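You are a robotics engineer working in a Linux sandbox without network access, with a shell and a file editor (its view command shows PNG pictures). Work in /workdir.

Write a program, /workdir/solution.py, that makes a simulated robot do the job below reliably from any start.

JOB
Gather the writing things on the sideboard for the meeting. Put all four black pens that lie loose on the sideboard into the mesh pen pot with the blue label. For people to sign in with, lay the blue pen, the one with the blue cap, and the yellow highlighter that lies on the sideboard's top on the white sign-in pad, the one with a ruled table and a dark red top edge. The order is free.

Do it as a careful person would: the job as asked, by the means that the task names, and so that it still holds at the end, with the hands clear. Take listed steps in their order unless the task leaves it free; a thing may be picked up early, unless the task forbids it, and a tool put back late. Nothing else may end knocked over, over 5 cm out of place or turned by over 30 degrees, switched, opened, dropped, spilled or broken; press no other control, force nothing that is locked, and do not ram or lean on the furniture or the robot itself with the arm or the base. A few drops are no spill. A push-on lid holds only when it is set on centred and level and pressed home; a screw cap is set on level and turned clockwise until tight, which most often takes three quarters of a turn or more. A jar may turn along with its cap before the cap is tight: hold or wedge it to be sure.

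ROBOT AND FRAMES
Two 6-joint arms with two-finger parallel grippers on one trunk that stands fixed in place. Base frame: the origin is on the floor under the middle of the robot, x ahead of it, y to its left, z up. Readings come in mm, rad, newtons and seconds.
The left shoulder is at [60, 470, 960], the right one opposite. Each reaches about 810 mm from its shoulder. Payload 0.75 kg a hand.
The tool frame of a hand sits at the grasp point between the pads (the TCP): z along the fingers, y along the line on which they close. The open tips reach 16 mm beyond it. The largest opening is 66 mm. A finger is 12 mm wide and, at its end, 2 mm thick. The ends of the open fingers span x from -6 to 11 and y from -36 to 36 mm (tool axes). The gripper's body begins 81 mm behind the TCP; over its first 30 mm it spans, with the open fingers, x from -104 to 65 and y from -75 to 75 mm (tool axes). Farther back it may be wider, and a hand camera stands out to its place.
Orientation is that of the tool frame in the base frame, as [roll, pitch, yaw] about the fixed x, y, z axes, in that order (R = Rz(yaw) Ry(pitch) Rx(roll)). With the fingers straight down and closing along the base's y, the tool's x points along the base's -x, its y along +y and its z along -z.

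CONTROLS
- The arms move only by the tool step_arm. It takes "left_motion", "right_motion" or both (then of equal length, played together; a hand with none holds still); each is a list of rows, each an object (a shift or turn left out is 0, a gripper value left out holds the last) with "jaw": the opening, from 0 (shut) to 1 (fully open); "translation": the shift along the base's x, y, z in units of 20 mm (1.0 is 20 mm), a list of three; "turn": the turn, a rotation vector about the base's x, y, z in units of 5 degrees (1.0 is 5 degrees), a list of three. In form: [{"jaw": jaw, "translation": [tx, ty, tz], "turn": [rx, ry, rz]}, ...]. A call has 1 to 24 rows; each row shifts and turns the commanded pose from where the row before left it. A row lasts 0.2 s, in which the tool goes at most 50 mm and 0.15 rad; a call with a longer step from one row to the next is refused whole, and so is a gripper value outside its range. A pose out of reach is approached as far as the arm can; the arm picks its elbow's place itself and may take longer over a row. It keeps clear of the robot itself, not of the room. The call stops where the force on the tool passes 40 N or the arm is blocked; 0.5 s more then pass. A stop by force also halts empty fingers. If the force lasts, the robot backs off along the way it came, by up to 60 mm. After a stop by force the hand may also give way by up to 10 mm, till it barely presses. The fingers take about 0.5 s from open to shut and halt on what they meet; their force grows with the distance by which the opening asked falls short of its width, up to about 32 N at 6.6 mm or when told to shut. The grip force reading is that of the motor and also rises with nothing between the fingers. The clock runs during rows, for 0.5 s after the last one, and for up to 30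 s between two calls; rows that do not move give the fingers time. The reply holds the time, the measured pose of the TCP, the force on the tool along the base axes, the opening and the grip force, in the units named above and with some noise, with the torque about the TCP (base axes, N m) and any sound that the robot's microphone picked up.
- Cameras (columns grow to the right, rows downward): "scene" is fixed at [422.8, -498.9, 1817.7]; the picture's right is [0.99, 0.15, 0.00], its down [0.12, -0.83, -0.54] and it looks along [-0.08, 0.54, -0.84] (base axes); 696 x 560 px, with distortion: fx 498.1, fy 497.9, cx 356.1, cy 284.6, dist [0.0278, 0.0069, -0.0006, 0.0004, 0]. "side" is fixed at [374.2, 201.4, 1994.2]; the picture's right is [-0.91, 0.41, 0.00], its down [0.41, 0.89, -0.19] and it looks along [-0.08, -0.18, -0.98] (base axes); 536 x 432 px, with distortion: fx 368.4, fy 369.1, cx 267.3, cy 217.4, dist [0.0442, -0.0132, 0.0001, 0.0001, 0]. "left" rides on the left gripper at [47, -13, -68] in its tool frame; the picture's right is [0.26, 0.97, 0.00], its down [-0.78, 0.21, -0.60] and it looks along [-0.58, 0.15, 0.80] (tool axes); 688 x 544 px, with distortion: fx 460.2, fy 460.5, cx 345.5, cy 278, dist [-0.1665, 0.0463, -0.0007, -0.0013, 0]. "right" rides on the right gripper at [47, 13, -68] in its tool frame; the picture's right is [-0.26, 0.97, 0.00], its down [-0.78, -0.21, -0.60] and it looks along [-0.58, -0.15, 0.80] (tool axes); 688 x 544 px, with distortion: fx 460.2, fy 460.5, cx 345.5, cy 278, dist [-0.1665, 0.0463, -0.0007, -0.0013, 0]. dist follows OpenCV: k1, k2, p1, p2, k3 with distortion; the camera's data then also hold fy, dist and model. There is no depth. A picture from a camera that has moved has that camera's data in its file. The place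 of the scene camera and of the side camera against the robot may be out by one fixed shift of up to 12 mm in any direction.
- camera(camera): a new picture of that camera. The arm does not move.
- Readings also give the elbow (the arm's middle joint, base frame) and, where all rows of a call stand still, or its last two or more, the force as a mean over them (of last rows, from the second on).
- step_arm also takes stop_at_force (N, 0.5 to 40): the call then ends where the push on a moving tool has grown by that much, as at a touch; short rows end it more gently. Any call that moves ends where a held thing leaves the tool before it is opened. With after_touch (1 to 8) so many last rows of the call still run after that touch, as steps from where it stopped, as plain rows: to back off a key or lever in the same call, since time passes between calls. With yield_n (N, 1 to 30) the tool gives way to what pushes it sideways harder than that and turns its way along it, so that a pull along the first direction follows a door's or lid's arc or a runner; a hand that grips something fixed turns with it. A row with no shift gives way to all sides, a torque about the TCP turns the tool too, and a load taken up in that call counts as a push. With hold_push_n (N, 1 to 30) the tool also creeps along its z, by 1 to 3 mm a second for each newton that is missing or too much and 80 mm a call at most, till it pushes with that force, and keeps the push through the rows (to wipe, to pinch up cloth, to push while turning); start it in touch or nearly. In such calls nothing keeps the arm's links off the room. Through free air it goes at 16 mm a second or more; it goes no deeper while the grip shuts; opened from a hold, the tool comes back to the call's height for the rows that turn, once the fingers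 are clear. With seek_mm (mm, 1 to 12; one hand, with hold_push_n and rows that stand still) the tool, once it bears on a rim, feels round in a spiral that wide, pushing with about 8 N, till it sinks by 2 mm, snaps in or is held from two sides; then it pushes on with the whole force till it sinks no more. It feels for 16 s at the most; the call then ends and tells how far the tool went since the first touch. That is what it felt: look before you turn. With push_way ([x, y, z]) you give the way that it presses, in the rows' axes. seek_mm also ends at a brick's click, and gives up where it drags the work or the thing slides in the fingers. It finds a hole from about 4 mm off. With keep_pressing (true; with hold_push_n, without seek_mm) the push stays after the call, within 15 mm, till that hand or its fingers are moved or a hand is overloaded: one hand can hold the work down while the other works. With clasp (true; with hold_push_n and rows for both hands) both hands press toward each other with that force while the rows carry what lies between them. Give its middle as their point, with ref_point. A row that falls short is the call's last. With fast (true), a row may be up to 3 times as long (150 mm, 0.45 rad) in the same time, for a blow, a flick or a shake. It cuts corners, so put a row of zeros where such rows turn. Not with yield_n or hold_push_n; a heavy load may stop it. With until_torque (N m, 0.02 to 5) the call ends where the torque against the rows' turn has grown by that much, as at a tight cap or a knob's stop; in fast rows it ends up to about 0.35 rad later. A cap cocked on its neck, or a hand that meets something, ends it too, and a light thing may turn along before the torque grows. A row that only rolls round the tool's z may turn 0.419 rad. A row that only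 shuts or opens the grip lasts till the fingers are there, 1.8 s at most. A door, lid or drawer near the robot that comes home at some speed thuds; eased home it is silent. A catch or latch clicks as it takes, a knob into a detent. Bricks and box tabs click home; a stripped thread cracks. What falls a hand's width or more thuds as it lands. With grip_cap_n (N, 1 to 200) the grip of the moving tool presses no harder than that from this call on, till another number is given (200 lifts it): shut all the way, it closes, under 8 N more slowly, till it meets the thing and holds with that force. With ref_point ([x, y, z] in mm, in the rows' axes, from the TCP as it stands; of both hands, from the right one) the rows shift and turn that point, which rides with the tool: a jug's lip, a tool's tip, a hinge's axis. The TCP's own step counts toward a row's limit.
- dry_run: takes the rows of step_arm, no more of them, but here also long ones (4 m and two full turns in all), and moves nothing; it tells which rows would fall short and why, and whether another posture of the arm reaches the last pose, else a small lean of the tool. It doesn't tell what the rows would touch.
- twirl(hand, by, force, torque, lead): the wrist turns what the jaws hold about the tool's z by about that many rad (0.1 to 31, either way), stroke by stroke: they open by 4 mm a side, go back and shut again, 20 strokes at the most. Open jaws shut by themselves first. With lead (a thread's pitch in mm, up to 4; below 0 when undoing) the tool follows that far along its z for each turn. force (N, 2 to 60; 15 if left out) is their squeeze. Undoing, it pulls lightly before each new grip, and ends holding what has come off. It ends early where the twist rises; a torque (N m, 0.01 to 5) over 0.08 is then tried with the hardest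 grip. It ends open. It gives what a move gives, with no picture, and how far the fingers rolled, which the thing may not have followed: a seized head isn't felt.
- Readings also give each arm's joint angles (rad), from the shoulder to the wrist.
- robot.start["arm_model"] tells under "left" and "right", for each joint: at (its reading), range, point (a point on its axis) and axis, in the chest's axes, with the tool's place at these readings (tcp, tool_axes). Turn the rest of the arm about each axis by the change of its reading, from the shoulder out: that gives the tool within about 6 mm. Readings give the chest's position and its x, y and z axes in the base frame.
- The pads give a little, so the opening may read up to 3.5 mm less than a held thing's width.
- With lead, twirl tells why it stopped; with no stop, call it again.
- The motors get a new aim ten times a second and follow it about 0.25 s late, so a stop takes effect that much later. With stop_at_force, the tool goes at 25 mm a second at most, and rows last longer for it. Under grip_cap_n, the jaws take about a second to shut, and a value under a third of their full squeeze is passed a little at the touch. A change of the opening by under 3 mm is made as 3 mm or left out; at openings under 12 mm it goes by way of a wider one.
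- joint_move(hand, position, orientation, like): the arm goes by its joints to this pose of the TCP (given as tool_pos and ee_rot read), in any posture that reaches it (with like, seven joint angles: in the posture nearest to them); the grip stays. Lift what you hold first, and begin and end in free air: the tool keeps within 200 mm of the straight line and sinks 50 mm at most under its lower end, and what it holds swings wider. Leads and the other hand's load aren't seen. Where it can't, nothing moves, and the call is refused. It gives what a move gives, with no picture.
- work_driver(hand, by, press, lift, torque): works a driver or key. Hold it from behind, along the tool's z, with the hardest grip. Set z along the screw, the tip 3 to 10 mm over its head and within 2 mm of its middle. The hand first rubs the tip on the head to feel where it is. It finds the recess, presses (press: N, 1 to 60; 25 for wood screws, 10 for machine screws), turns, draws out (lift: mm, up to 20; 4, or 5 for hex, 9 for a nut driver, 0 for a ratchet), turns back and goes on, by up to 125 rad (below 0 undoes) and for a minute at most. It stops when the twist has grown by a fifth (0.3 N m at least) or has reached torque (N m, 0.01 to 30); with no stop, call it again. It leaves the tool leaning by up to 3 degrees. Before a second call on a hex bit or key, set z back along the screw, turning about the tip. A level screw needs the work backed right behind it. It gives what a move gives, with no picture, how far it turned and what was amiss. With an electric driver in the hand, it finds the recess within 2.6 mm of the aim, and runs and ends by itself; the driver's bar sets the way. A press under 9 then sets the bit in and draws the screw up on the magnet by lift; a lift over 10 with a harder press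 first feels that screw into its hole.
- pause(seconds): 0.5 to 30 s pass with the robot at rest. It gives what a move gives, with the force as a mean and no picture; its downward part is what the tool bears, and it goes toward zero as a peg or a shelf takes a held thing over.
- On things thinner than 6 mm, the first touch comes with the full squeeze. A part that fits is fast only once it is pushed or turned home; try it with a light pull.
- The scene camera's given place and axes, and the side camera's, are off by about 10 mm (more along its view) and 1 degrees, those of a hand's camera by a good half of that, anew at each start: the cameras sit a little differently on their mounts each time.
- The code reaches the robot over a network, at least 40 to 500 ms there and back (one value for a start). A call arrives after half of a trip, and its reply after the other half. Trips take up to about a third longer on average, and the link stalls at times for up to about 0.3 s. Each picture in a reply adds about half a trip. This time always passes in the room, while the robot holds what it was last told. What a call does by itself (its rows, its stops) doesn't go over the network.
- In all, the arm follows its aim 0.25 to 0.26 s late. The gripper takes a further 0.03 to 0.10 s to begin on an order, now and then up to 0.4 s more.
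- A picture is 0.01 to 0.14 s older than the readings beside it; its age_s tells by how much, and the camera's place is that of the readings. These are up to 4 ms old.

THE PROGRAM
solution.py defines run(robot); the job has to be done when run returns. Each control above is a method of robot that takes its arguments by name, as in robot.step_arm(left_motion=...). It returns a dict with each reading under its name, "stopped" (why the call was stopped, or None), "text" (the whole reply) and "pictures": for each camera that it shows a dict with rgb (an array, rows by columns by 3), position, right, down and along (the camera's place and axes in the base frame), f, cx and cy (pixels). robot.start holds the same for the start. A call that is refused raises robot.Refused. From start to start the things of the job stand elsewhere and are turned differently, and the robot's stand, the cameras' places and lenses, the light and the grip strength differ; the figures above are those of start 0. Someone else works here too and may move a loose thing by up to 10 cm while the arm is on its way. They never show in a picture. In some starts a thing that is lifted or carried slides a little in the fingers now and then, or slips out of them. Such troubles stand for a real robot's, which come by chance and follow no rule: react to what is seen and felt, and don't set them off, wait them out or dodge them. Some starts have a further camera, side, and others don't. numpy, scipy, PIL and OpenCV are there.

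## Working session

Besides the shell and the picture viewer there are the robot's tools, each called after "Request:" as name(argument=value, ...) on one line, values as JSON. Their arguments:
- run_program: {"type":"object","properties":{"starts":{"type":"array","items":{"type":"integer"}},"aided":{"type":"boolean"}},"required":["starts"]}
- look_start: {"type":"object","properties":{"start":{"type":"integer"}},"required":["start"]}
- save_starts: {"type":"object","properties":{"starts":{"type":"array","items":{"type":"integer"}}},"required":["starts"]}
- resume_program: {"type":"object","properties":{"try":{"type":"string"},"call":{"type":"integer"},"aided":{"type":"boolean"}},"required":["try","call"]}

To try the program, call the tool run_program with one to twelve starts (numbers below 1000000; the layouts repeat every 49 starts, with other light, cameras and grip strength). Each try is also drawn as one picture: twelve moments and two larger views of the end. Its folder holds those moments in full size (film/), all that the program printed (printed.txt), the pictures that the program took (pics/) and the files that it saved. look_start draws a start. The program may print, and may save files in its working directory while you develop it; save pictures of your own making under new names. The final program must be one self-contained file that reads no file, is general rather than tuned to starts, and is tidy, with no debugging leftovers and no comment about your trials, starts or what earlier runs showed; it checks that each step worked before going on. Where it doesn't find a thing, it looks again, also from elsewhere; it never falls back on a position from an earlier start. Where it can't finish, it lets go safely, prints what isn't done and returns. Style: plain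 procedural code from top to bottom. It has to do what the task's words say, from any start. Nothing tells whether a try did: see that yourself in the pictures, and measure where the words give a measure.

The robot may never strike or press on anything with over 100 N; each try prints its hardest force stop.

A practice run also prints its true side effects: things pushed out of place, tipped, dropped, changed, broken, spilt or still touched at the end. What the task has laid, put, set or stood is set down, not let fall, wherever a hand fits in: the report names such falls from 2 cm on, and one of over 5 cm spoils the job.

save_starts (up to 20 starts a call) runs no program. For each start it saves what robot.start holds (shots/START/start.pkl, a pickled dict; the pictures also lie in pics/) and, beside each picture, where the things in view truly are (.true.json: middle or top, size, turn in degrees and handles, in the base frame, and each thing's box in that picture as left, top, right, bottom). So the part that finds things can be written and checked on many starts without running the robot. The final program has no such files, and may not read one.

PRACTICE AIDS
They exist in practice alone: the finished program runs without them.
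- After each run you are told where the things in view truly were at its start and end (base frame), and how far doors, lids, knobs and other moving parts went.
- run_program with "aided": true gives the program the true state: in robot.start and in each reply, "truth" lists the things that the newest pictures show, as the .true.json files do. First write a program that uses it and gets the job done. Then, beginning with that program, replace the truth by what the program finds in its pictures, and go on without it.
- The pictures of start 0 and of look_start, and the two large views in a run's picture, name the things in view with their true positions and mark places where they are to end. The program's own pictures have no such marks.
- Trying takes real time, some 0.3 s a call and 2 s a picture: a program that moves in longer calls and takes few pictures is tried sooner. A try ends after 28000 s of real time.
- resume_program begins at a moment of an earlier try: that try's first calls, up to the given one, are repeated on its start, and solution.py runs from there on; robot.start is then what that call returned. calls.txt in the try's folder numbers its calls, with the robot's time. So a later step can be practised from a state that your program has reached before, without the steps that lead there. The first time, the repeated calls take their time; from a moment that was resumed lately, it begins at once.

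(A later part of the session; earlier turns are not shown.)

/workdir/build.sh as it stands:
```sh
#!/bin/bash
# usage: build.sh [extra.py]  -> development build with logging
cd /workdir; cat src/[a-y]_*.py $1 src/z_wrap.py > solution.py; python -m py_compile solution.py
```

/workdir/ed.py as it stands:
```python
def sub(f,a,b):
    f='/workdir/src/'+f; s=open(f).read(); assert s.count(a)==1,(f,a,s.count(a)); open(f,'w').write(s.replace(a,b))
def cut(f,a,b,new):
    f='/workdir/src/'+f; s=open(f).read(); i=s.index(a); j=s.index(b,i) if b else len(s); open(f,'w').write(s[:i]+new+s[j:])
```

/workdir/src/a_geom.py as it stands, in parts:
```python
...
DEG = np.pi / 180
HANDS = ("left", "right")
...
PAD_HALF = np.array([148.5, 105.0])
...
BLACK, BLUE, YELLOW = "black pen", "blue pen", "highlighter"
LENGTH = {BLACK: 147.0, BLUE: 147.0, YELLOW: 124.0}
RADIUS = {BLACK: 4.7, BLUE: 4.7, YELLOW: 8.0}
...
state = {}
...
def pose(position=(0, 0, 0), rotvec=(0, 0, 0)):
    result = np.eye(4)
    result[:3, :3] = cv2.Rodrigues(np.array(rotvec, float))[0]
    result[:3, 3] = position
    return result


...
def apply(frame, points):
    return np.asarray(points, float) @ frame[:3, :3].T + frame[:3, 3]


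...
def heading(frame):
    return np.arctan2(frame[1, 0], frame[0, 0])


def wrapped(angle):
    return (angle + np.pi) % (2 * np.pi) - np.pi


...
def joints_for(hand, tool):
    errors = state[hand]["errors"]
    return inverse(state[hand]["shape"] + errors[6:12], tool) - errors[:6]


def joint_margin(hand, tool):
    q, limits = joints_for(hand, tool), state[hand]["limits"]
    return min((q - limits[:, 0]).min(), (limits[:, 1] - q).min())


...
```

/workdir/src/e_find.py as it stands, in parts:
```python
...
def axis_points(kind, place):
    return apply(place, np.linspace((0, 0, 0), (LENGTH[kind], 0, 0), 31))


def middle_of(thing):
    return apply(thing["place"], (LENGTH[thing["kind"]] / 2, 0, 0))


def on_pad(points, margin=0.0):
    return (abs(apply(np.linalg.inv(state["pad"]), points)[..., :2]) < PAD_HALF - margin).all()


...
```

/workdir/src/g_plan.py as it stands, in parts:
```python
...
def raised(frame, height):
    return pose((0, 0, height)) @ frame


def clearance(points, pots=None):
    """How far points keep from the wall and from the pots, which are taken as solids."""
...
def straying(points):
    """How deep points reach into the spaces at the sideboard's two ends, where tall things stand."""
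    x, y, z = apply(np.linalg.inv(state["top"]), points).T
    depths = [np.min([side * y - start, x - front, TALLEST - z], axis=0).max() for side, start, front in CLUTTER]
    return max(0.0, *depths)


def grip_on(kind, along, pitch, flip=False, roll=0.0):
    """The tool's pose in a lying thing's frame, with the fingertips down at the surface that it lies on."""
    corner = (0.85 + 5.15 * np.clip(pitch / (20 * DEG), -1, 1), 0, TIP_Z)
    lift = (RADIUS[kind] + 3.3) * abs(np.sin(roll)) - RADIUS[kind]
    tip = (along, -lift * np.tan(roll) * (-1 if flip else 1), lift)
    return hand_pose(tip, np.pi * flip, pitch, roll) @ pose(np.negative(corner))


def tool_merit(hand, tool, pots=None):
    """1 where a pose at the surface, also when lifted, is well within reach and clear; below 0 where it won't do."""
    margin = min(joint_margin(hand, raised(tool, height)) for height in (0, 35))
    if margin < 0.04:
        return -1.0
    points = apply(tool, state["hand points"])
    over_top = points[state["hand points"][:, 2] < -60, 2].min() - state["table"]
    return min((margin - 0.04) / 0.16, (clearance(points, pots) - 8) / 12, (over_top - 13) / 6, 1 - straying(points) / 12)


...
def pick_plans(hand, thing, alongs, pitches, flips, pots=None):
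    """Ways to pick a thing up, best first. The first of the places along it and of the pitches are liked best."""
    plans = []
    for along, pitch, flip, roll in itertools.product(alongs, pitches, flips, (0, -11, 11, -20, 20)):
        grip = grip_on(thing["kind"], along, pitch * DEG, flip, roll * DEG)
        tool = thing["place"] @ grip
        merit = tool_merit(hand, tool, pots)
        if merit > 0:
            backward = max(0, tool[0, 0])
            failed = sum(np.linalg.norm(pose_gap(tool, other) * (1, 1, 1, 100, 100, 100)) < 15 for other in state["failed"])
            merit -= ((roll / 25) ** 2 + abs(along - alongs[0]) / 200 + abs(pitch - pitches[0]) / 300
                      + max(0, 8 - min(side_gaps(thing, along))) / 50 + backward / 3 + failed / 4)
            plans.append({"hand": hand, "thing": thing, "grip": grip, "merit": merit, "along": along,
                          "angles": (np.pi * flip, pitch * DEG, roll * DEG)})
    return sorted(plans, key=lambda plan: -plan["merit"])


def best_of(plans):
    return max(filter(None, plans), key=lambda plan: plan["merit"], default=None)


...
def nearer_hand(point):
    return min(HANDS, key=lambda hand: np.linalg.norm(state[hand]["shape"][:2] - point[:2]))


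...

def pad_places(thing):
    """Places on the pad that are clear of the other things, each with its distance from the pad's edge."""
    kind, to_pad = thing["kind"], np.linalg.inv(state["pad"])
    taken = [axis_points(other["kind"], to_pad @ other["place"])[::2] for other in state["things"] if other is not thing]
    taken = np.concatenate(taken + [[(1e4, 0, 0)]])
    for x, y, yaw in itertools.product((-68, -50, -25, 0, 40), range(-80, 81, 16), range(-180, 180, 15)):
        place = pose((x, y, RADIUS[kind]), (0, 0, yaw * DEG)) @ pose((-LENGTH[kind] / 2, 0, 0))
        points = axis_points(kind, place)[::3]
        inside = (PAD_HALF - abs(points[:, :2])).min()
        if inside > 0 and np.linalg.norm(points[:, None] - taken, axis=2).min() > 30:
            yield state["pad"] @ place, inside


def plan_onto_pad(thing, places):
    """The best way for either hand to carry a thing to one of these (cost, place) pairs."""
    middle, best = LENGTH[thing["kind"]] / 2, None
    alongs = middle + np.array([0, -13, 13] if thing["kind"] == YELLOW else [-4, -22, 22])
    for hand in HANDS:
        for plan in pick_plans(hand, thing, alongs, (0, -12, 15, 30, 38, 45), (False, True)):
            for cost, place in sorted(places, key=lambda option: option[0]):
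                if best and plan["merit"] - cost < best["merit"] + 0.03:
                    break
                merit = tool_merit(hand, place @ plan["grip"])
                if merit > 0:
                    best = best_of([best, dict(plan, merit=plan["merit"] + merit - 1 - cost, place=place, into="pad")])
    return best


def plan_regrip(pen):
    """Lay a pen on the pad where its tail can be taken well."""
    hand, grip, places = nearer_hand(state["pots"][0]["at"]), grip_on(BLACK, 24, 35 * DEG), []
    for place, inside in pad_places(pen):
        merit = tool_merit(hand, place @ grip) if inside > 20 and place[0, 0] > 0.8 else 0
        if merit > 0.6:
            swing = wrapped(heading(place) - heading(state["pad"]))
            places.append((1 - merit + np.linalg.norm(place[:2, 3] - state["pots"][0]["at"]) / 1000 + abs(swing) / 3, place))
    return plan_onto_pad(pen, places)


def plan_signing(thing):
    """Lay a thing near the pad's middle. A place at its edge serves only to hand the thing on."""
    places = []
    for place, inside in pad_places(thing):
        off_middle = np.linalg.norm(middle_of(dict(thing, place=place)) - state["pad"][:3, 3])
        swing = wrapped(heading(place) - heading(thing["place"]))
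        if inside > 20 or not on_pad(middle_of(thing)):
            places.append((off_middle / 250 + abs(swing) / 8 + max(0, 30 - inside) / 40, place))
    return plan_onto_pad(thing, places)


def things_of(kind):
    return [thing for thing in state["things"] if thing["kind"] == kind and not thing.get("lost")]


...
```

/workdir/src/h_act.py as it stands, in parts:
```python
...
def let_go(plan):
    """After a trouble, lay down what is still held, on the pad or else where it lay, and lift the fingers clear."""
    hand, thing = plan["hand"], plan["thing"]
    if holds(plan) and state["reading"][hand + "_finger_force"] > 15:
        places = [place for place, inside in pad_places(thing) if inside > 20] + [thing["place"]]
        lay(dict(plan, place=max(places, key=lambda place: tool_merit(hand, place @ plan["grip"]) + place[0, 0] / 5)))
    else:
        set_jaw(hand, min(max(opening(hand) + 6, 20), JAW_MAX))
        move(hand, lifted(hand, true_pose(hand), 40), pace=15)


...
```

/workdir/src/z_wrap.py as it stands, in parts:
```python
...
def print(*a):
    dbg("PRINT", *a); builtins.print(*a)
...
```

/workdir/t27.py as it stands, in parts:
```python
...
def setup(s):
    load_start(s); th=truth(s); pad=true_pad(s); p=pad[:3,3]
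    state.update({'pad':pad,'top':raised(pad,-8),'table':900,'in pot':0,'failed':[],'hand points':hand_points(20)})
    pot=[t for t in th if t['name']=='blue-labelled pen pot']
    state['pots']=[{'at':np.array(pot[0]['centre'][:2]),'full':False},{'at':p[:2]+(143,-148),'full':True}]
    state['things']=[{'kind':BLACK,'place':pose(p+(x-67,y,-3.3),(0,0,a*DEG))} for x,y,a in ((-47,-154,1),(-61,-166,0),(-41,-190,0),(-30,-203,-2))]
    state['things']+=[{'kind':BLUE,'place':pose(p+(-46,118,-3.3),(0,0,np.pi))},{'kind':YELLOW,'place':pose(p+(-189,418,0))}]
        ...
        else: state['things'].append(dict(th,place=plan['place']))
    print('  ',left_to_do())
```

```bash
cd /workdir; python - <<'EOF'
from ed import *
sub('g_plan.py','(0, -11, 11, -20, 20)','(0, -7, 7, -13, 13, -20, 20)')
cut('g_plan.py','def plan_onto_pad','def plan_regrip','''def plan_onto_pad(thing, places):
    """The best way for either hand to carry a thing to one of these (cost, place) pairs."""
    alongs = {YELLOW: (62, 49, 75), BLUE: (70, 52, 95), BLACK: (70, 52, 86, 98, 108)}[thing["kind"]]
    plans = [plan for hand in HANDS for plan in pick_plans(hand, thing, alongs, (0, -12, 8, 15, 22, 30, 38, 45), (False, True))]
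    places, best = sorted(places, key=lambda option: option[0]), None
    for plan in sorted(plans, key=lambda plan: -plan["merit"]):
        for cost, place in places:
            if best and plan["merit"] - cost < best["merit"] + 0.03:
                break
            merit = tool_merit(plan["hand"], place @ plan["grip"])
            if merit > 0:
                best = best_of([best, dict(plan, merit=plan["merit"] + merit - 1 - cost, place=place, into="pad")])
    return best


''')
sub('g_plan.py','''    margin = min(joint_margin(hand, raised(tool, height)) for height in (0, 35))
    if margin < 0.04:
        return -1.0
''','''    shape = state[hand]["shape"]
    if np.linalg.norm(apply(tool, (0, 0, -shape[5])) - shape[:3]) > shape[3] + shape[4] + 30:
        return -1.0
    margin = min(joint_margin(hand, raised(tool, height)) for height in (0, 35))
    if margin < 0.04:
        return -1.0
''')
EOF
sed -i "s/    print('  ',left_to_do())/    print('  ',left_to_do(),flush=True)/" t27.py; export OMP_NUM_THREADS=1; python t27.py $(seq 0 19) > p0.txt & python t27.py $(seq 20 39) > p1.txt; wait; cat p0.txt p1.txt | grep -c "\[\]"; cat p0.txt p1.txt | awk '/^start/{s=$2} /merit/{for(i=1;i<=NF;i++) if($i=="merit" && $(i+1)<0.1) print s,$0}' | cut -c1-130 | head -70; grep "weren\|isn" p0.txt p1.txt
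```

```text
39
0    right black pen [ -24. -206.] -> pad [-50. -48.] 0 merit -0.09 108 [ 0. 22. -7.] 0.4s
1    right black pen [ -34. -190.] -> pad [-50. -64.] 15 merit -0.08 98 [  0.  15. -13.] 0.6s
1    right black pen [ -24. -206.] -> pad [-50. -32.] 15 merit -0.77 52 [  0.  15. -20.] 0.4s
4    right black pen [ -24. -206.] -> pad [-50. -48.] 0 merit 0.06 98 [ 0. 22. -7.] 0.3s
4    left highlighter [-127.  418.] -> pad [-68.  48.] -30 merit -0.28 49 [ 0. 45.  0.] 0.9s
10    left highlighter [-127.  418.] -> pad [-68.  48.] -30 merit -0.28 49 [ 0. 45.  0.] 0.9s
11    left highlighter [-127.  418.] -> pad [-68.  48.] -30 merit -0.29 49 [ 0. 45.  0.] 0.9s
13    right black pen [ -24. -206.] -> pad [-50. -48.] 0 merit -0.03 108 [ 0. 22. -7.] 0.4s
16    right black pen [ -24. -206.] -> pad [-25.  16.] 0 merit 0.05 108 [ 0. 22. -7.] 0.3s
19    right black pen [ -24. -206.] -> pad [-50. -48.] 0 merit 0.09 108 [ 0. 22. -7.] 0.3s
24    right black pen [ -34. -190.] -> pad [-50. -80.] 0 merit -0.06 108 [ 0. 15. -7.] 0.6s
24    right black pen [ -24. -206.] -> pad [-50. -48.] 0 merit -0.54 108 [ 0. 15.  0.] 0.4s
25    right black pen [ -24. -206.] -> pad [-50. -48.] 0 merit 0.09 108 [ 0. 22. -7.] 0.3s
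29    right black pen [ -24. -206.] -> pad [-50. -48.] 0 merit 0.02 108 [ 0. 22. -7.] 0.3s
31    right black pen [ -24. -206.] -> pad [-50. -32.] 15 merit -0.21 108 [ 0. 22. -7.] 0.3s
37    right black pen [ -34. -190.] -> pad [-50. -80.] 0 merit 0.08 108 [180. -12.   0.] 0.9s
37    right black pen [ -54. -166.] -> pad [-50. -48.] 0 merit -0.05 70 [  0.  22. -20.] 0.6s
37    right black pen [ -24. -206.] -> pad [-50. -48.] 30 merit -1.10 98 [  0.  15. -20.] 0.3s
38    right black pen [ -34. -190.] -> pad [-50. -80.] 0 merit -0.13 108 [ 0. 15.  7.] 0.6s
p1.txt:   ["1 of the black pens weren't put into the pot"]
```

```bash
cd /workdir; grep -B12 "weren" p1.txt | cut -c1-130; python - <<'EOF'
from ed import *
sub('g_plan.py','''    plans = [plan for hand in HANDS for plan in pick_plans(hand, thing, alongs, (0, -12, 8, 15, 22, 30, 38, 45), (False, True))]
''','''    pitches = (0, 8, -8, 15, -15, 22, -22, 30, -30, 38, 45)
    plans = [plan for hand in HANDS for plan in pick_plans(hand, thing, alongs, pitches, (False, True))]
''')
EOF
export OMP_NUM_THREADS=1; python t27.py $(seq 0 19) > p0.txt & python t27.py $(seq 20 39) > p1.txt; wait; cat p0.txt p1.txt | grep -c "\[\]"; cat p0.txt p1.txt | awk '/^start/{s=$2} /merit/{for(i=1;i<=NF;i++) if($i=="merit" && $(i+1)<0.1) print s,$0}' | cut -c1-130 | head -70; grep -B12 "weren\|isn" p0.txt p1.txt; python - <<'EOF'
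from t27 import *
setup(1); print(state['right']['limits'], state['right']['shape'])
EOF
```

```text
   right black pen [-50. -48.] -> pot [ -98. -277.] 180 merit 1.00 24 [ 0. 35.  0.] 0.1s
   right black pen [ -41. -153.] -> pot [ -98. -278.] 165 merit 0.45 17 [  0.  35. -13.] 0.0s
   left highlighter [-127.  418.] -> pad [-50.  16.] -45 merit 0.46 62 [ 0. 38.  7.] 0.3s
   right blue pen [-120.  118.] -> pad [  0. -64.] -180 merit 0.54 70 [180.  45.   0.] 0.2s
   []
start 38 [560. -21. 908.] [-107. -288.]
   right black pen [ -34. -190.] -> pad [-50. -80.] 0 merit -0.13 108 [ 0. 15.  7.] 0.6s
   right black pen [-50. -80.] -> pot [-102. -276.] 180 merit 1.00 24 [ 0. 35.  0.] 0.3s
   right black pen [ -41. -153.] -> pot [-105. -301.] 165 merit 0.56 24 [  0.  35. -13.] 0.3s
   right black pen [ -54. -166.] -> pot [-102. -289.] 165 merit 0.64 17 [  0.  35. -13.] 0.3s
   left highlighter [-127.  418.] -> pad [-25.  32.] -30 merit 0.62 62 [ 0. 30.  0.] 0.5s
   left blue pen [-120.  118.] -> pad [-25. -16.] 150 merit 0.61 70 [180.  45.   0.] 0.4s
   ["1 of the black pens weren't put into the pot"]
40
0    right black pen [ -24. -206.] -> pad [-50. -48.] 0 merit -0.09 108 [ 0. 22. -7.] 0.4s
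1    right black pen [ -34. -190.] -> pad [-50. -48.] 0 merit -0.48 108 [  0.  30. -20.] 0.5s
4    right black pen [ -24. -206.] -> pad [-50. -48.] 0 merit 0.06 98 [ 0. 22. -7.] 0.4s
4    left highlighter [-127.  418.] -> pad [-68.  48.] -30 merit -0.28 49 [ 0. 45.  0.] 1.2s
10    left highlighter [-127.  418.] -> pad [-68.  48.] -30 merit -0.28 49 [ 0. 45.  0.] 1.3s
11    left highlighter [-127.  418.] -> pad [-68.  48.] -30 merit -0.29 49 [ 0. 45.  0.] 1.3s
13    right black pen [ -24. -206.] -> pad [-50. -48.] 0 merit -0.03 108 [ 0. 22. -7.] 0.4s
19    right black pen [ -24. -206.] -> pad [-50. -48.] 0 merit 0.09 108 [ 0. 22. -7.] 0.4s
24    right black pen [ -34. -190.] -> pad [-50. -48.] 0 merit -0.53 108 [180. -15.   0.] 0.5s
25    right black pen [ -24. -206.] -> pad [-50. -48.] 0 merit 0.09 108 [ 0. 22. -7.] 0.4s
29    right black pen [ -24. -206.] -> pad [-50. -48.] 0 merit 0.02 108 [ 0. 22. -7.] 0.4s
31    right black pen [ -24. -206.] -> pad [-50. -32.] 15 merit -0.21 108 [ 0. 22. -7.] 0.4s
37    right black pen [ -34. -190.] -> pad [-50. -80.] 0 merit 0.09 108 [180. -15.   7.] 1.1s
37    right black pen [ -54. -166.] -> pad [-50. -48.] 0 merit -0.05 70 [  0.  22. -20.] 0.7s
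37    right black pen [ -24. -206.] -> pad [-50. -80.] 0 merit -1.35 108 [180. -15.  13.] 0.3s
38    right black pen [ -34. -190.] -> pad [-50. -80.] 0 merit -0.13 108 [ 0. 15.  7.] 0.7s
38    right black pen [ -24. -206.] -> pad [-50.   0.] 30 merit -2.01 52 [180. -22.  20.] 0.4s
[[-3.05  3.05]
 [-1.62  1.42]
 [ 0.3   2.91]
 [-3.05  3.05]
 [ 0.25  2.2 ]
 [-3.05  3.05]] [  59.9  -469.9   960.    305.89  299.98  199.81]
```

```bash
cd /workdir; cat > t41.py <<'EOF'
from t27 import *
for s,j in ((38,3),(38,2),(37,3),(1,2),(1,3)):
    setup(s); th=state['things'][j]; print(s,j)
    pl=pick_plans('right',th,(70, 52, 86, 98, 108),(0, 8, -8, 15, -15, 22, -22, 30, -30, 38, 45),(False,True))
    for p in pl[:7]:
        tool=th['place']@p['grip']; pts=apply(tool,state['hand points'])
        row=[]
        for x,y,a in ((-50,-80,0),(-50,-48,0),(-50,-48,30),(-85,-80,0),(-85,-48,0),(-85,-48,15),(-85,-20,15)):
            t=state['pad']@pose((x,y,4.7),(0,0,a*DEG))@pose((-73.5,0,0))@p['grip']; row.append(tool_merit('right',t))
        print('  ',p['along'],(np.array(p['angles'])/DEG).round(),'%.2f'%p['merit'],'jm %.2f cl %.0f st %.0f'%(joint_margin('right',raised(tool,35)),clearance(pts),straying(pts)),joints_for('right',tool),np.array(row))
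EOF
python t41.py
```

```text
38 3
   86 [180.  -8.   7.] 0.43 jm 0.42 cl 20 st 0 [ 0.53  0.89  0.82 -0.18  1.39 -2.56] [-1.  -1.  -1.   0.3 -1.  -1.  -1. ]
   98 [180.  -8.   7.] 0.40 jm 0.33 cl 30 st 0 [ 0.52  0.93  0.73 -0.18  1.42 -2.58] [-1. -1. -1. -1. -1. -1. -1.]
   98 [180. -15.   7.] 0.38 jm 0.51 cl 21 st 0 [ 0.54  0.85  0.91 -0.26  1.24 -2.52] [-1. -1. -1.  1. -1. -1. -1.]
   108 [180.  -8.   7.] 0.35 jm 0.24 cl 27 st 0 [ 0.51  0.98  0.65 -0.18  1.46 -2.59] [-1. -1. -1. -1. -1. -1. -1.]
   70 [180.   0.  13.] 0.34 jm 0.20 cl 20 st 0 [ 0.55  1.    0.62 -0.19  1.65 -2.56] [-1. -1. -1. -1. -1. -1. -1.]
   108 [180. -15.   7.] 0.34 jm 0.46 cl 28 st 0 [ 0.53  0.88  0.84 -0.25  1.26 -2.53] [-1.   -1.   -1.    0.63 -1.   -1.   -1.  ]
   108 [ 0. 22. -7.] 0.32 jm 0.62 cl 16 st 0 [ 0.55  0.81  1.   -0.35  1.1   0.68] [ 0.01 -1.   -1.    1.    0.13  1.   -1.  ]
38 2
   86 [  0.   8. -13.] 0.58 jm 0.33 cl 21 st 0 [ 0.6   0.94  0.73 -0.27  1.48  0.61] [-1. -1. -1. -1. -1. -1. -1.]
   70 [180.   8.   0.] 0.56 jm 0.22 cl 20 st 0 [ 0.49  0.98  0.64  0.07  1.64 -2.65] [-1. -1. -1. -1. -1. -1. -1.]
   70 [  0.   0. -13.] 0.55 jm 0.21 cl 19 st 0 [ 0.59  0.99  0.63 -0.19  1.65  0.58] [-1. -1. -1. -1. -1. -1. -1.]
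   86 [180.   0.   0.] 0.54 jm 0.33 cl 24 st 0 [ 0.5   0.93  0.74  0.    1.48 -2.64] [-1. -1. -1. -1. -1. -1. -1.]
   98 [  0.  15. -13.] 0.50 jm 0.44 cl 23 st 0 [ 0.61  0.89  0.83 -0.34  1.34  0.64] [-1. -1. -1. -1. -1. -1. -1.]
   98 [180.   0.   0.] 0.49 jm 0.22 cl 30 st 0 [ 0.49  0.98  0.64  0.    1.52 -2.65] [-1. -1. -1. -1. -1. -1. -1.]
   98 [180.  -8.   0.] 0.47 jm 0.43 cl 22 st 0 [ 0.51  0.86  0.86 -0.07  1.3  -2.62] [-1. -1. -1.  1. -1. -1. -1.]
37 3
   70 [180.   8.   7.] 0.52 jm 0.31 cl 21 st 0 [ 0.41  0.94  0.71 -0.05  1.66 -2.69] [-1.   -1.   -1.    0.61 -1.   -1.   -1.  ]
   86 [180.   0.   7.] 0.47 jm 0.37 cl 21 st 0 [ 0.42  0.89  0.8  -0.11  1.5  -2.68] [-1. -1. -1.  1. -1. -1. -1.]
   98 [180.   0.   7.] 0.42 jm 0.30 cl 21 st 0 [ 0.41  0.94  0.71 -0.11  1.54 -2.69] [-1.   -1.   -1.    0.54 -1.   -1.   -1.  ]
   70 [180.   8.  13.] 0.33 jm 0.21 cl 24 st 0 [ 0.45  1.    0.63 -0.14  1.75 -2.65] [-1. -1. -1. -1. -1. -1. -1.]
   86 [180.   0.  13.] 0.28 jm 0.32 cl 28 st 0 [ 0.46  0.94  0.72 -0.2   1.59 -2.64] [-1.   -1.   -1.    0.18 -1.   -1.   -1.  ]
   98 [180.  -8.   7.] 0.27 jm 0.39 cl 18 st 0 [ 0.43  0.83  0.92 -0.18  1.33 -2.64] [ 0.06 -1.   -1.    1.    0.67  1.   -1.  ]
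   98 [180.   0.  13.] 0.23 jm 0.20 cl 23 st 0 [ 0.45  1.    0.62 -0.2   1.63 -2.66] [-1. -1. -1. -1. -1. -1. -1.]
1 2
   70 [180.  15.   0.] 0.52 jm 0.24 cl 19 st 0 [ 0.39  0.99  0.65  0.1   1.75 -2.75] [-1.   -1.   -1.    0.33 -1.   -1.   -1.  ]
   86 [180.   8.   0.] 0.52 jm 0.30 cl 25 st 0 [ 0.39  0.94  0.71  0.05  1.62 -2.75] [-1.  -1.  -1.   0.8 -1.  -1.  -1. ]
   98 [180.   0.   0.] 0.49 jm 0.32 cl 26 st 0 [ 0.4   0.87  0.83  0.    1.44 -2.74] [-1.   -1.   -1.    1.    0.14 -1.   -1.  ]
   108 [180.   0.   0.] 0.45 jm 0.31 cl 26 st 0 [ 0.4   0.92  0.76  0.    1.47 -2.75] [-1. -1. -1.  1. -1. -1. -1.]
   86 [180.   0.   7.] 0.44 jm 0.37 cl 20 st 0 [ 0.46  0.87  0.83 -0.11  1.49 -2.67] [-1. -1. -1.  1. -1. -1. -1.]
   108 [180.  -8.   0.] 0.42 jm 0.34 cl 21 st 0 [ 0.42  0.81  0.96 -0.06  1.25 -2.71] [ 0.74 -1.   -1.    1.    1.    1.   -1.  ]
   98 [180.   0.   7.] 0.41 jm 0.34 cl 30 st 0 [ 0.45  0.92  0.74 -0.11  1.53 -2.69] [-1.   -1.   -1.    0.54 -1.   -1.   -1.  ]
1 3
   86 [180.   0.   7.] 0.47 jm 0.37 cl 21 st 0 [ 0.42  0.89  0.8  -0.11  1.5  -2.68] [-1. -1. -1.  1. -1. -1. -1.]
   98 [180.   0.   7.] 0.42 jm 0.30 cl 25 st 0 [ 0.41  0.94  0.71 -0.11  1.54 -2.69] [-1.   -1.   -1.    0.54 -1.   -1.   -1.  ]
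   98 [180.  -8.   7.] 0.40 jm 0.39 cl 21 st 0 [ 0.43  0.83  0.92 -0.18  1.33 -2.64] [ 0.07 -1.   -1.    1.    0.67  1.   -1.  ]
   108 [180.  -8.   7.] 0.35 jm 0.38 cl 27 st 0 [ 0.43  0.87  0.85 -0.17  1.35 -2.66] [-1.   -1.   -1.    1.   -1.    0.42 -1.  ]
   108 [180. -15.   7.] 0.34 jm 0.43 cl 20 st 0 [ 0.45  0.79  1.01 -0.25  1.17 -2.6 ] [ 1.   -1.    0.31  1.    1.    1.    0.74]
   70 [180.   8.  13.] 0.33 jm 0.21 cl 22 st 0 [ 0.45  1.    0.63 -0.14  1.75 -2.65] [-1. -1. -1. -1. -1. -1. -1.]
   86 [180.   0.  13.] 0.28 jm 0.32 cl 26 st 0 [ 0.46  0.94  0.72 -0.2   1.59 -2.64] [-1.   -1.   -1.    0.18 -1.   -1.   -1.  ]
```

```bash
cd /workdir; python - <<'EOF'
from ed import *
cut('g_plan.py','def pad_places','def plan_onto_pad','''def pad_places(thing, spacing):
    """Places on the pad that are clear of the other things, each with its distances from the pad's ends and sides."""
    kind, to_pad = thing["kind"], np.linalg.inv(state["pad"])
    taken = [axis_points(other["kind"], to_pad @ other["place"])[::2] for other in state["things"] if other is not thing]
    taken = np.concatenate(taken + [[(1e4, 0, 0)]])
    for x, y, yaw in itertools.product((-85, -68, -50, -25, 0, 40), range(-84, 85, 12), range(-180, 180, 15)):
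        place = pose((x, y, RADIUS[kind]), (0, 0, yaw * DEG)) @ pose((-LENGTH[kind] / 2, 0, 0))
        points = axis_points(kind, place)[::3]
        inside = (PAD_HALF - abs(points[:, :2])).min(0)
        if inside[1] > 0 and np.linalg.norm(points[:, None] - taken, axis=2).min() > spacing:
            yield state["pad"] @ place, inside


''')
cut('g_plan.py','def plan_regrip','def things_of','''def plan_regrip(pen):
    """Lay a pen on the pad where its tail can be taken well."""
    hand, grip, places = nearer_hand(state["pots"][0]["at"]), grip_on(BLACK, 24, 35 * DEG), []
    for place, inside in pad_places(pen, 23):
        merit = tool_merit(hand, place @ grip) if inside[1] > 18 and place[0, 0] > 0.8 else 0
        if merit > 0.6:
            swing = wrapped(heading(place) - heading(state["pad"]))
            way = np.linalg.norm(place[:2, 3] - state["pots"][0]["at"])
            places.append((1 - merit + way / 1000 + abs(swing) / 3 + max(0, 10 - inside[0]) / 200, place))
    return plan_onto_pad(pen, places)


def plan_signing(thing):
    """Lay a thing near the pad's middle. A place at its edge serves only to hand the thing on."""
    places = []
    for place, inside in pad_places(thing, 35):
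        off_middle = np.linalg.norm(middle_of(dict(thing, place=place)) - state["pad"][:3, 3])
        swing = wrapped(heading(place) - heading(thing["place"]))
        if inside.min() > (20 if on_pad(middle_of(thing)) else 0):
            places.append((off_middle / 250 + abs(swing) / 8 + max(0, 30 - inside.min()) / 40, place))
    return plan_onto_pad(thing, places)


''')
sub('h_act.py','pad_places(thing) if inside > 20]','pad_places(thing, 30) if inside.min() > 20]')
EOF
export OMP_NUM_THREADS=1; python t27.py $(seq 0 19) > p0.txt & python t27.py $(seq 20 39) > p1.txt; wait; cat p0.txt p1.txt | grep -c "\[\]"; cat p0.txt p1.txt | awk '/^start/{s=$2} /merit/{for(i=1;i<=NF;i++) if($i=="merit" && $(i+1)<0.0) print s,$0}' | cut -c1-130 | head -70; grep -B12 "weren\|isn" p0.txt p1.txt; grep -A11 "start 37\|start 38" p1.txt
```

```text
40
4    left highlighter [-127.  418.] -> pad [-85.  36.] -45 merit -0.07 49 [ 0. 45.  0.] 1.5s
10    left highlighter [-127.  418.] -> pad [-85.  36.] -45 merit -0.06 49 [ 0. 45.  0.] 1.6s
11    left highlighter [-127.  418.] -> pad [-85.  36.] -45 merit -0.07 49 [ 0. 45.  0.] 1.5s
37    right black pen [ -24. -206.] -> pad [-85. -36.] 0 merit -0.25 108 [180. -15.   7.] 0.5s
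38    right black pen [ -24. -206.] -> pad [-85. -60.] 0 merit -0.03 108 [ 0. 22. -7.] 0.5s
start 37 [560. -71. 908.] [-103. -277.]
   right black pen [ -54. -166.] -> pad [-85. -84.] 0 merit 0.28 108 [ 0.  8. -7.] 1.2s
   right black pen [ -34. -190.] -> pad [-85. -60.] 0 merit 0.06 98 [180.  -8.   7.] 0.9s
   right black pen [ -24. -206.] -> pad [-85. -36.] 0 merit -0.25 108 [180. -15.   7.] 0.5s
   right black pen [-85. -84.] -> pot [ -98. -265.] 180 merit 1.00 24 [ 0. 35.  0.] 0.2s
   right black pen [-85. -60.] -> pot [ -98. -289.] 180 merit 1.00 24 [ 0. 35.  0.] 0.1s
   right black pen [-85. -36.] -> pot [ -98. -277.] 180 merit 1.00 24 [ 0. 35.  0.] 0.1s
   right black pen [ -41. -153.] -> pot [ -98. -278.] 165 merit 0.45 17 [  0.  35. -13.] 0.0s
   left highlighter [-127.  418.] -> pad [-50.  36.] -30 merit 0.48 62 [ 0. 38.  7.] 0.6s
   right blue pen [-120.  118.] -> pad [  0. -36.] -180 merit 0.65 70 [180.  45.   0.] 0.3s
   []
start 38 [560. -21. 908.] [-107. -288.]
   right black pen [ -34. -190.] -> pad [-68. -84.] 0 merit 0.20 108 [ 0. 15.  0.] 0.8s
   right black pen [ -24. -206.] -> pad [-85. -60.] 0 merit -0.03 108 [ 0. 22. -7.] 0.5s
   right black pen [-68. -84.] -> pot [-102. -276.] 180 merit 1.00 24 [ 0. 35.  0.] 0.1s
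   right black pen [-85. -60.] -> pot [-102. -300.] 180 merit 1.00 24 [ 0. 35.  0.] 0.1s
   right black pen [ -41. -153.] -> pot [-102. -289.] 165 merit 0.58 24 [  0.  35. -13.] 0.1s
   right black pen [ -54. -166.] -> pot [-102. -289.] 165 merit 0.64 17 [  0.  35. -13.] 0.0s
   left highlighter [-127.  418.] -> pad [-25.  36.] -30 merit 0.66 62 [ 0. 30.  0.] 0.4s
   left blue pen [-120.  118.] -> pad [-25. -12.] 150 merit 0.62 70 [180.  45.   0.] 0.3s
   []
start 39 [560. -71. 908.] [-113. -297.]
   right black pen [ -34. -190.] -> pad [-68. -84.] 0 merit 0.64 70 [ 0.  0. -7.] 0.9s
```

```bash
cd /workdir; ./build.sh
```

```text
(no output)
```

Request:
run_program(starts=[1,4,16], aided=true)

```text
start 1: the program ran to its end; ended at 459 s after 220 calls; force stops 0; side effects: none; picture: runs/010_start1/film.png
truly, at the start (base frame, mm): gel pen middle [530.0, -276.0, 905.0], turned 88.0 degrees; blue-labelled pen pot middle [464.0, -361.0, 949.0], turned 98.0 degrees; gel pen middle [519.0, -261.0, 905.0], turned 90.0 degrees; gel pen middle [499.0, -237.0, 905.0], turned 90.0 degrees; gel pen middle [513.0, -225.0, 905.0], turned 91.0 degrees; gel pen middle [447.0, 47.0, 905.0], turned -90.0 degrees; sign-in pad middle [560.0, -71.0, 904.0], turned -90.0 degrees; highlighter middle [441.0, 347.0, 908.0], turned -90.0 degrees; highlighter cap middle [393.0, 347.0, 909.0], turned -90.0 degrees; start key middle [562.0, 551.0, 919.0], slid to -0.0 (shut 0.0, open 2.0); second key middle [562.0, 570.0, 919.0], slid to -0.0 (shut 0.0, open 2.0); minute key middle [562.0, 588.0, 919.0], slid to -0.0 (shut 0.0, open 2.0); digital timer middle [570.0, 570.0, 909.0], turned -90.0 degrees; pen cap middle [561.0, -237.0, 906.0], turned 90.0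 degrees; pen cap middle [384.0, 47.0, 906.0], turned -90.0 degrees; pen cap middle [575.0, -224.0, 906.0], turned 91.0 degrees
truly, at the end (base frame, mm): gel pen middle [481.0, -378.0, 975.0], turned -95.0 degrees; blue-labelled pen pot middle [464.0, -361.0, 949.0], turned 98.0 degrees; gel pen middle [486.0, -356.0, 973.0], turned 58.0 degrees; gel pen middle [474.0, -348.0, 971.0], turned -145.0 degrees; gel pen middle [487.0, -369.0, 978.0], turned -104.0 degrees; gel pen middle [568.0, -104.0, 913.0], turned -89.0 degrees; sign-in pad middle [561.0, -69.0, 904.0], turned -91.0 degrees; highlighter middle [514.0, -38.0, 916.0], turned -120.0 degrees; pen cap middle [438.0, -357.0, 920.0], turned -145.0 degrees; pen cap middle [451.0, -371.0, 921.0], turned -95.0 degrees; pen cap middle [464.0, -361.0, 921.0], turned -104.0 degrees; printed paper slip middle [467.0, -558.0, 881.0], its own corners [[450.0, -533.0, 880.0], [450.0, -583.0, 880.0], [484.0, -583.0, 880.0], [484.0, -533.0, 880.0]], 100% lying open; guest sign middle [627.0, -401.0, 1029.0], turned -90.0 degrees
truly, parts that move: start key slides from 0 (shut) to 2 (open) mm: -0 at the start, -0 to -0 on the way, -0 at the end; second key slides from 0 (shut) to 2 (open) mm: -0 at the start, -0 to -0 on the way, -0 at the end; minute key slides from 0 (shut) to 2 (open) mm: -0 at the start, -0 to -0 on the way, -0 at the end; left drawer slides from 0 (shut) to 230 (open) mm: 36 at the start, 36 to 36 on the way, 36 at the end; middle drawer slides from 0 (shut) to 230 (open) mm: 0 at the start, 0 to 0 on the way, 0 at the end
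The job is done.

start 4: the program ran to its end; ended at 557 s after 259 calls; force stops 0; side effects: none; picture: runs/010_start4/film.png
truly, at the start (base frame, mm): gel pen middle [580.0, -326.0, 905.0], turned 88.0 degrees; blue-labelled pen pot middle [504.0, -427.0, 949.0], turned -59.0 degrees; gel pen middle [569.0, -311.0, 905.0], turned 90.0 degrees; gel pen middle [549.0, -287.0, 905.0], turned 90.0 degrees; gel pen middle [563.0, -275.0, 905.0], turned 91.0 degrees; gel pen middle [497.0, -3.0, 905.0], turned -90.0 degrees; sign-in pad middle [610.0, -121.0, 904.0], turned -90.0 degrees; highlighter middle [491.0, 297.0, 908.0], turned -90.0 degrees; highlighter cap middle [443.0, 297.0, 909.0], turned -90.0 degrees; start key middle [612.0, 501.0, 919.0], slid to -0.0 (shut 0.0, open 2.0); second key middle [612.0, 520.0, 919.0], slid to -0.0 (shut 0.0, open 2.0); minute key middle [612.0, 538.0, 919.0], slid to -0.0 (shut 0.0, open 2.0); digital timer middle [620.0, 520.0, 909.0], turned -90.0 degrees; left drawer middle [543.0, 484.0, 788.0], slid to 36.0 (shut 0.0, open 230.0)
truly, at the end (base frame, mm): gel pen middle [525.0, -427.0, 972.0], turned -115.0 degrees; blue-labelled pen pot middle [504.0, -427.0, 949.0], turned -59.0 degrees; gel pen middle [510.0, -449.0, 973.0], turned -98.0 degrees; gel pen middle [516.0, -431.0, 977.0], turned -112.0 degrees; gel pen middle [508.0, -438.0, 973.0], turned -44.0 degrees; gel pen middle [611.0, -169.0, 913.0], turned -90.0 degrees; sign-in pad middle [610.0, -121.0, 904.0], turned -90.0 degrees; highlighter middle [545.0, -87.0, 916.0], turned -134.0 degrees; pen cap middle [478.0, -424.0, 921.0], turned -44.0 degrees
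truly, parts that move: start key slides from 0 (shut) to 2 (open) mm: -0 at the start, -0 to -0 on the way, -0 at the end; second key slides from 0 (shut) to 2 (open) mm: -0 at the start, -0 to -0 on the way, -0 at the end; minute key slides from 0 (shut) to 2 (open) mm: -0 at the start, -0 to -0 on the way, -0 at the end; left drawer slides from 0 (shut) to 230 (open) mm: 36 at the start, 36 to 36 on the way, 36 at the end; middle drawer slides from 0 (shut) to 230 (open) mm: 0 at the start, 0 to 0 on the way, 0 at the end
Trying again, as the black pen isn't where it was.
The job is done.

start 16: the program ran to its end; ended at 448 s after 254 calls; force stops 0; side effects: none; picture: runs/010_start16/film.png
truly, at the start (base frame, mm): gel pen middle [480.0, -326.0, 905.0], turned 88.0 degrees; blue-labelled pen pot middle [400.0, -398.0, 949.0], turned -95.0 degrees; gel pen middle [469.0, -311.0, 905.0], turned 90.0 degrees; gel pen middle [449.0, -287.0, 905.0], turned 90.0 degrees; gel pen middle [463.0, -275.0, 905.0], turned 91.0 degrees; gel pen middle [397.0, -3.0, 905.0], turned -90.0 degrees; sign-in pad middle [510.0, -121.0, 904.0], turned -90.0 degrees; highlighter middle [391.0, 297.0, 908.0], turned -90.0 degrees; highlighter cap middle [343.0, 297.0, 909.0], turned -90.0 degrees; start key middle [512.0, 501.0, 919.0], slid to -0.0 (shut 0.0, open 2.0); second key middle [512.0, 520.0, 919.0], slid to -0.0 (shut 0.0, open 2.0); minute key middle [512.0, 539.0, 919.0], slid to -0.0 (shut 0.0, open 2.0); pen cap middle [511.0, -287.0, 906.0], turned 90.0 degrees; guest sign middle [577.0, -451.0, 1029.0], turned -90.0 degrees; pen cap middle [614.0, -250.0, 1015.0], turned -92.0 degrees; digital timer middle [520.0, 520.0, 909.0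], turned -90.0 degrees
truly, at the end (base frame, mm): gel pen middle [417.0, -388.0, 971.0], turned 85.0 degrees; blue-labelled pen pot middle [400.0, -398.0, 949.0], turned -95.0 degrees; gel pen middle [426.0, -404.0, 978.0], turned -164.0 degrees; gel pen middle [413.0, -413.0, 972.0], turned -49.0 degrees; gel pen middle [417.0, -398.0, 978.0], turned -98.0 degrees; gel pen middle [462.0, -163.0, 913.0], turned -121.0 degrees; sign-in pad middle [511.0, -120.0, 904.0], turned -90.0 degrees; highlighter middle [486.0, -113.0, 916.0], turned -135.0 degrees; pen cap middle [377.0, -412.0, 921.0], turned -49.0 degrees; pen cap middle [392.0, -396.0, 921.0], turned -98.0 degrees; pen cap middle [383.0, -379.0, 920.0], turned 85.0 degrees; pen cap middle [402.0, -402.0, 921.0], turned -164.0 degrees; guest sign middle [577.0, -451.0, 1029.0], turned -90.0 degrees; printed paper slip middle [417.0, -608.0, 881.0], its own corners [[400.0, -583.0, 880.0], [400.0, -633.0, 880.0], [434.0, -633.0, 880.0], [434.0, -583.0, 880.0]], 100% lying open; chair sign middle [577.0, -451.0, 1014.0], turned -90.0 degrees; observer sign middle [577.0, -451.0, 998.0], turned -90.0 degrees
truly, parts that move: start key slides from 0 (shut) to 2 (open) mm: -0 at the start, -0 to -0 on the way, -0 at the end; second key slides from 0 (shut) to 2 (open) mm: -0 at the start, -0 to -0 on the way, -0 at the end; minute key slides from 0 (shut) to 2 (open) mm: -0 at the start, -0 to -0 on the way, -0 at the end; middle drawer slides from 0 (shut) to 230 (open) mm: 0 at the start, 0 to 0 on the way, 0 at the end
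The job is done.
```

View /workdir/runs/010_start4/film.png

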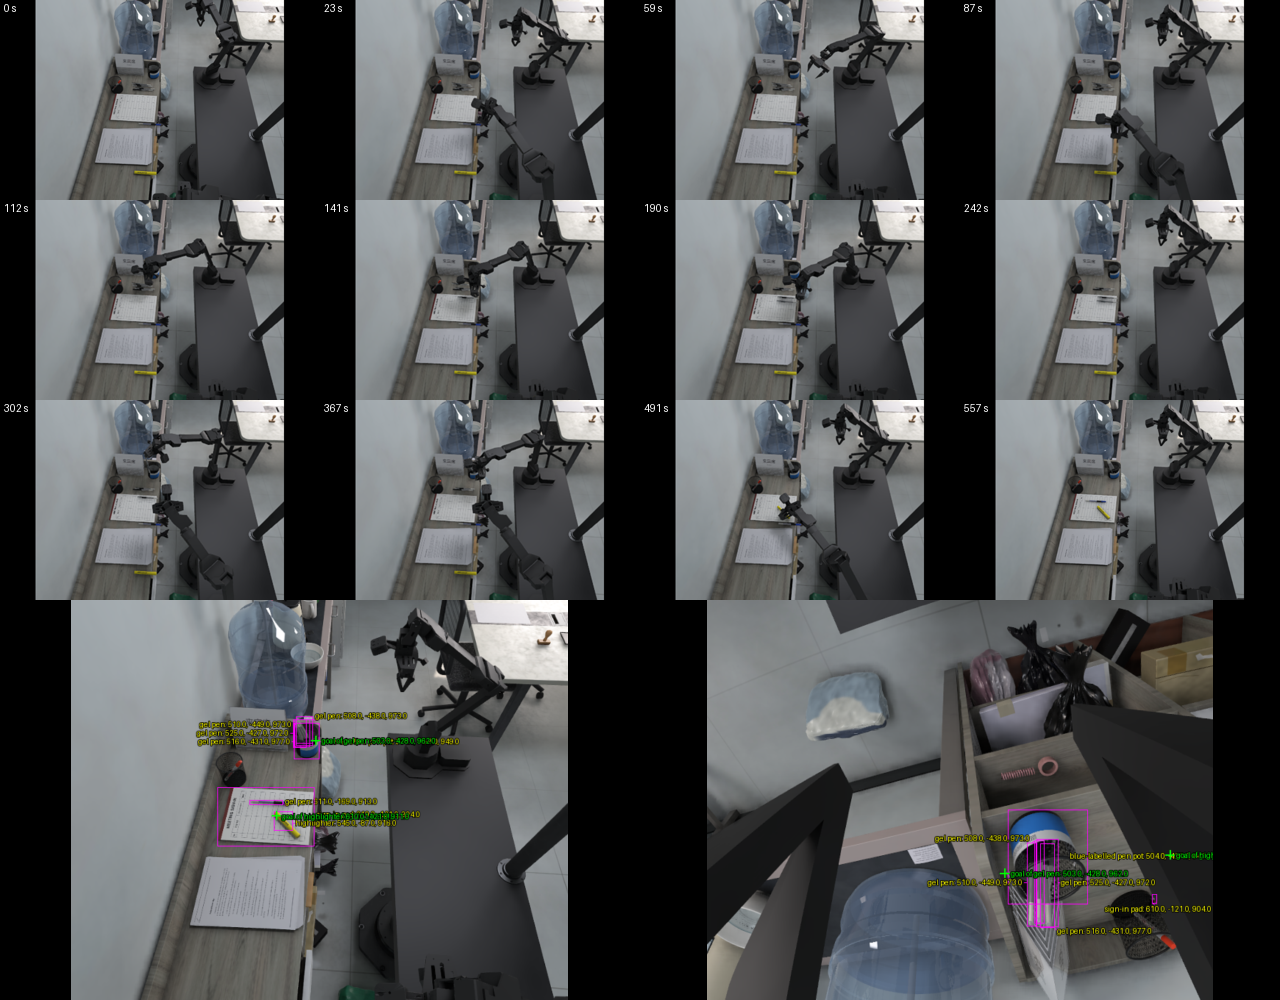

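```bash
cd /workdir; grep -v "   pots\|   move\|   jaw" runs/010_start4/out.txt | grep -v "TRUE" | cut -c1-260
```

```text
[0 t0] true pad [610.0, -121.0, 904.0]
[17 t30] CALIBRATED left True 7 [-0.03 -0.   -0.    0.08  0.01 -0.   32.63  4.29 -1.26 -0.19  1.03  1.2  -1.19  2.71 -7.3   0.01  0.   -0.  ]
[32 t63] CALIBRATED right True 6 [ 0.03  0.01 -0.   -0.09 -0.02  0.08 20.69  7.23  2.06  0.6   2.87  3.16  1.17  3.96  3.33 -0.   -0.    0.01]
[35 t73] POTS [array([-106., -304.]), array([ 144., -148.])]
[37 t79]   notice left highl 1.00 [-122.8  420.2    8. ] -0 known 1
[39 t82]   notice left  known 1
[41 t87]   notice left highl 1.00 [-115.7  418.7    8. ] 1|blue  0.93 [-111.1  119.8    4.7] 178 known 2
[44 t98]   notice right blue  1.01 [-111.6  119.1    4.7] 180 known 2
[46 t103]   notice right  known 2
[48 t107]   notice right black 0.92 [ -41.  -191.2    4.7] 0|black 0.89 [ -61.3 -167.4    4.7] 1|black 0.86 [ -47.4 -155.9    4.7] 0|black 0.57 [ -30.7 -205.8    4.7] -2 known 6
[48 t107] PLAN ('right', 'black 0.92 [ -41.  -191.2    4.7] 0', 'pad', 'black 0.92 [-91.5 -84.   12.7] 0', 0.53, 70, array([ 0.,  0., -7.]))
[50 t112]   notice right black 0.92 [ -41.5 -191.1    4.7] 1|black 0.89 [ -61.5 -167.4    4.7] 1|black 0.87 [ -47.8 -155.9    4.7] 1|black 0.64 [ -30.9 -205.8    4.7] -2 known 6
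[67 t141]   notice right black 0.27 [-91.4 -82.   12.7] -1 known 6
[67 t141] PLAN ('right', 'black 0.64 [ -30.9 -205.8    4.7] -2', 'pad', 'black 0.64 [-91.5 -48.   12.7] 0', 0.24, 86, array([  0.,  15., -13.]))
[69 t145]   notice right black 0.92 [ -61.2 -167.4    4.7] 1|black 0.86 [ -47.7 -155.7    4.7] 1|black 0.56 [ -30.8 -205.7    4.7] -2 known 6
[86 t174]   notice right black 0.60 [-91.2 -79.5  12.7] 2 known 6
[88 t177]   notice right black 0.44 [-90.5 -79.1  12.7] 2 known 5
[88 t177] PRINT Trying again, as the black pen isn't where it was.
[90 t181]   notice right black 0.87 [ -47.5 -156.2    4.7] 0|black 0.87 [ -61.8 -167.6    4.7] 1|black 0.57 [-91.4 -84.1  12.7] -1 known 5
[92 t185]   notice right  known 5
[94 t190]   notice right black 0.49 [-90.1 -79.2  12.7] 2 known 5
[96 t194]   notice right blue  1.00 [-111.1  118.9    4.7] -180 known 5
[99 t205]   notice left  known 5
[101 t210]   notice left highl 1.00 [-122.8  420.6    8. ] 0 known 5
[103 t213]   notice left  known 5
[106 t222]   notice right black 0.87 [ -47.2 -155.3    4.7] 1 known 5
[108 t226]   notice right  known 5
[110 t231]   notice right  known 5
[112 t235]   notice right  known 5
[115 t247]   notice left  known 5
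[117 t251]   notice left  known 5
[119 t255]   notice left  known 5
[122 t264]   notice right black 0.72 [ -47.5 -156.     4.7] 0|black 0.67 [ -61.4 -167.7    4.7] 1|black 0.62 [-91.2 -83.9  12.7] -0 known 5
[124 t268]   notice right  known 5
[126 t273]   notice right black 0.45 [-88.8 -45.5  12.7] 3|black 0.44 [-90.4 -80.2  12.7] 2 known 6
[126 t273] PLAN ('right', 'black 0.45 [-88.8 -45.5  12.7] 3', 'pot', 'black 0.45 [ -96.4 -294.1   85.3] 165', 0.95, 24, array([ 0., 35.,  0.]))
[129 t283]   notice right black 0.63 [-91.5 -79.6  12.7] 1|black 0.35 [-89.3 -47.2  12.7] 0 known 6
[144 t314] PLAN ('right', 'black 0.63 [-91.5 -79.6  12.7] 1', 'pot', 'black 0.63 [-102.6 -317.3   85.3] 165', 0.95, 24, array([ 0., 35.,  0.]))
[150 t324]   notice right black 0.65 [-91.8 -80.5  12.7] -1 known 5
[167 t361] PLAN ('right', 'black 0.72 [ -47.5 -156.     4.7] 0', 'pot', 'black 0.72 [ -99.5 -305.7   85.3] 165', 0.81, 17, array([ 0., 35.,  0.]))
[171 t371]   notice right black 0.81 [ -48.7 -154.6    4.7] 0|black 0.74 [ -62.  -166.3    4.7] 1 known 4
[189 t408] PLAN ('right', 'black 0.74 [ -62.  -166.3    4.7] 1', 'pot', 'black 0.74 [-100.2 -307.4   85.3] 150', 0.82, 24, array([ 0., 35., -7.]))
[193 t417]   notice right black 0.76 [ -61.2 -168.3    4.7] 2 known 3
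[211 t453] PLAN ('left', 'highl 1.00 [-122.8  420.6    8. ] 0', 'pad', 'highl 1.00 [-67.4  36.4  16. ] -45', -0.08, 49, array([ 0., 45.,  0.]))
[213 t460]    ! None ['right hand out of reach, approached as far as the arm can: row 1 (row 1: joint 5 at its end (1 is at the shoulder); short by 6.0 mm and 0.035 rad)']
[215 t466]   notice left highl 1.00 [-120.6  420.4    8. ] 0 known 2
[232 t493]   notice left highl 1.00 [-61.4  32.   16. ] -44|blue  0.98 [-108.3  117.6    4.7] 180 known 2
[232 t493] PLAN ('right', 'blue  0.98 [-108.3  117.6    4.7] 180', 'pad', 'blue  0.98 [  7.1 -47.6  12.7] 180', 0.61, 70, array([180.,  38.,   0.]))
[235 t509]   notice right highl 1.00 [-57.5  32.9  16. ] -43|blue  0.96 [-109.1  119.1    4.7] 179 known 2
[254 t542]   notice right blue  0.94 [ -2.  -48.6  12.7] 180 known 2
[254 t542] PLAN None
[256 t546]   notice right  known 2
[258 t550]   notice right highl 1.00 [-64.4  36.2  16. ] -44|blue  0.77 [ -0.5 -47.6  12.7] 179 known 2
[258 t550] PLAN None
[259 t557] PRINT The job is done.
```

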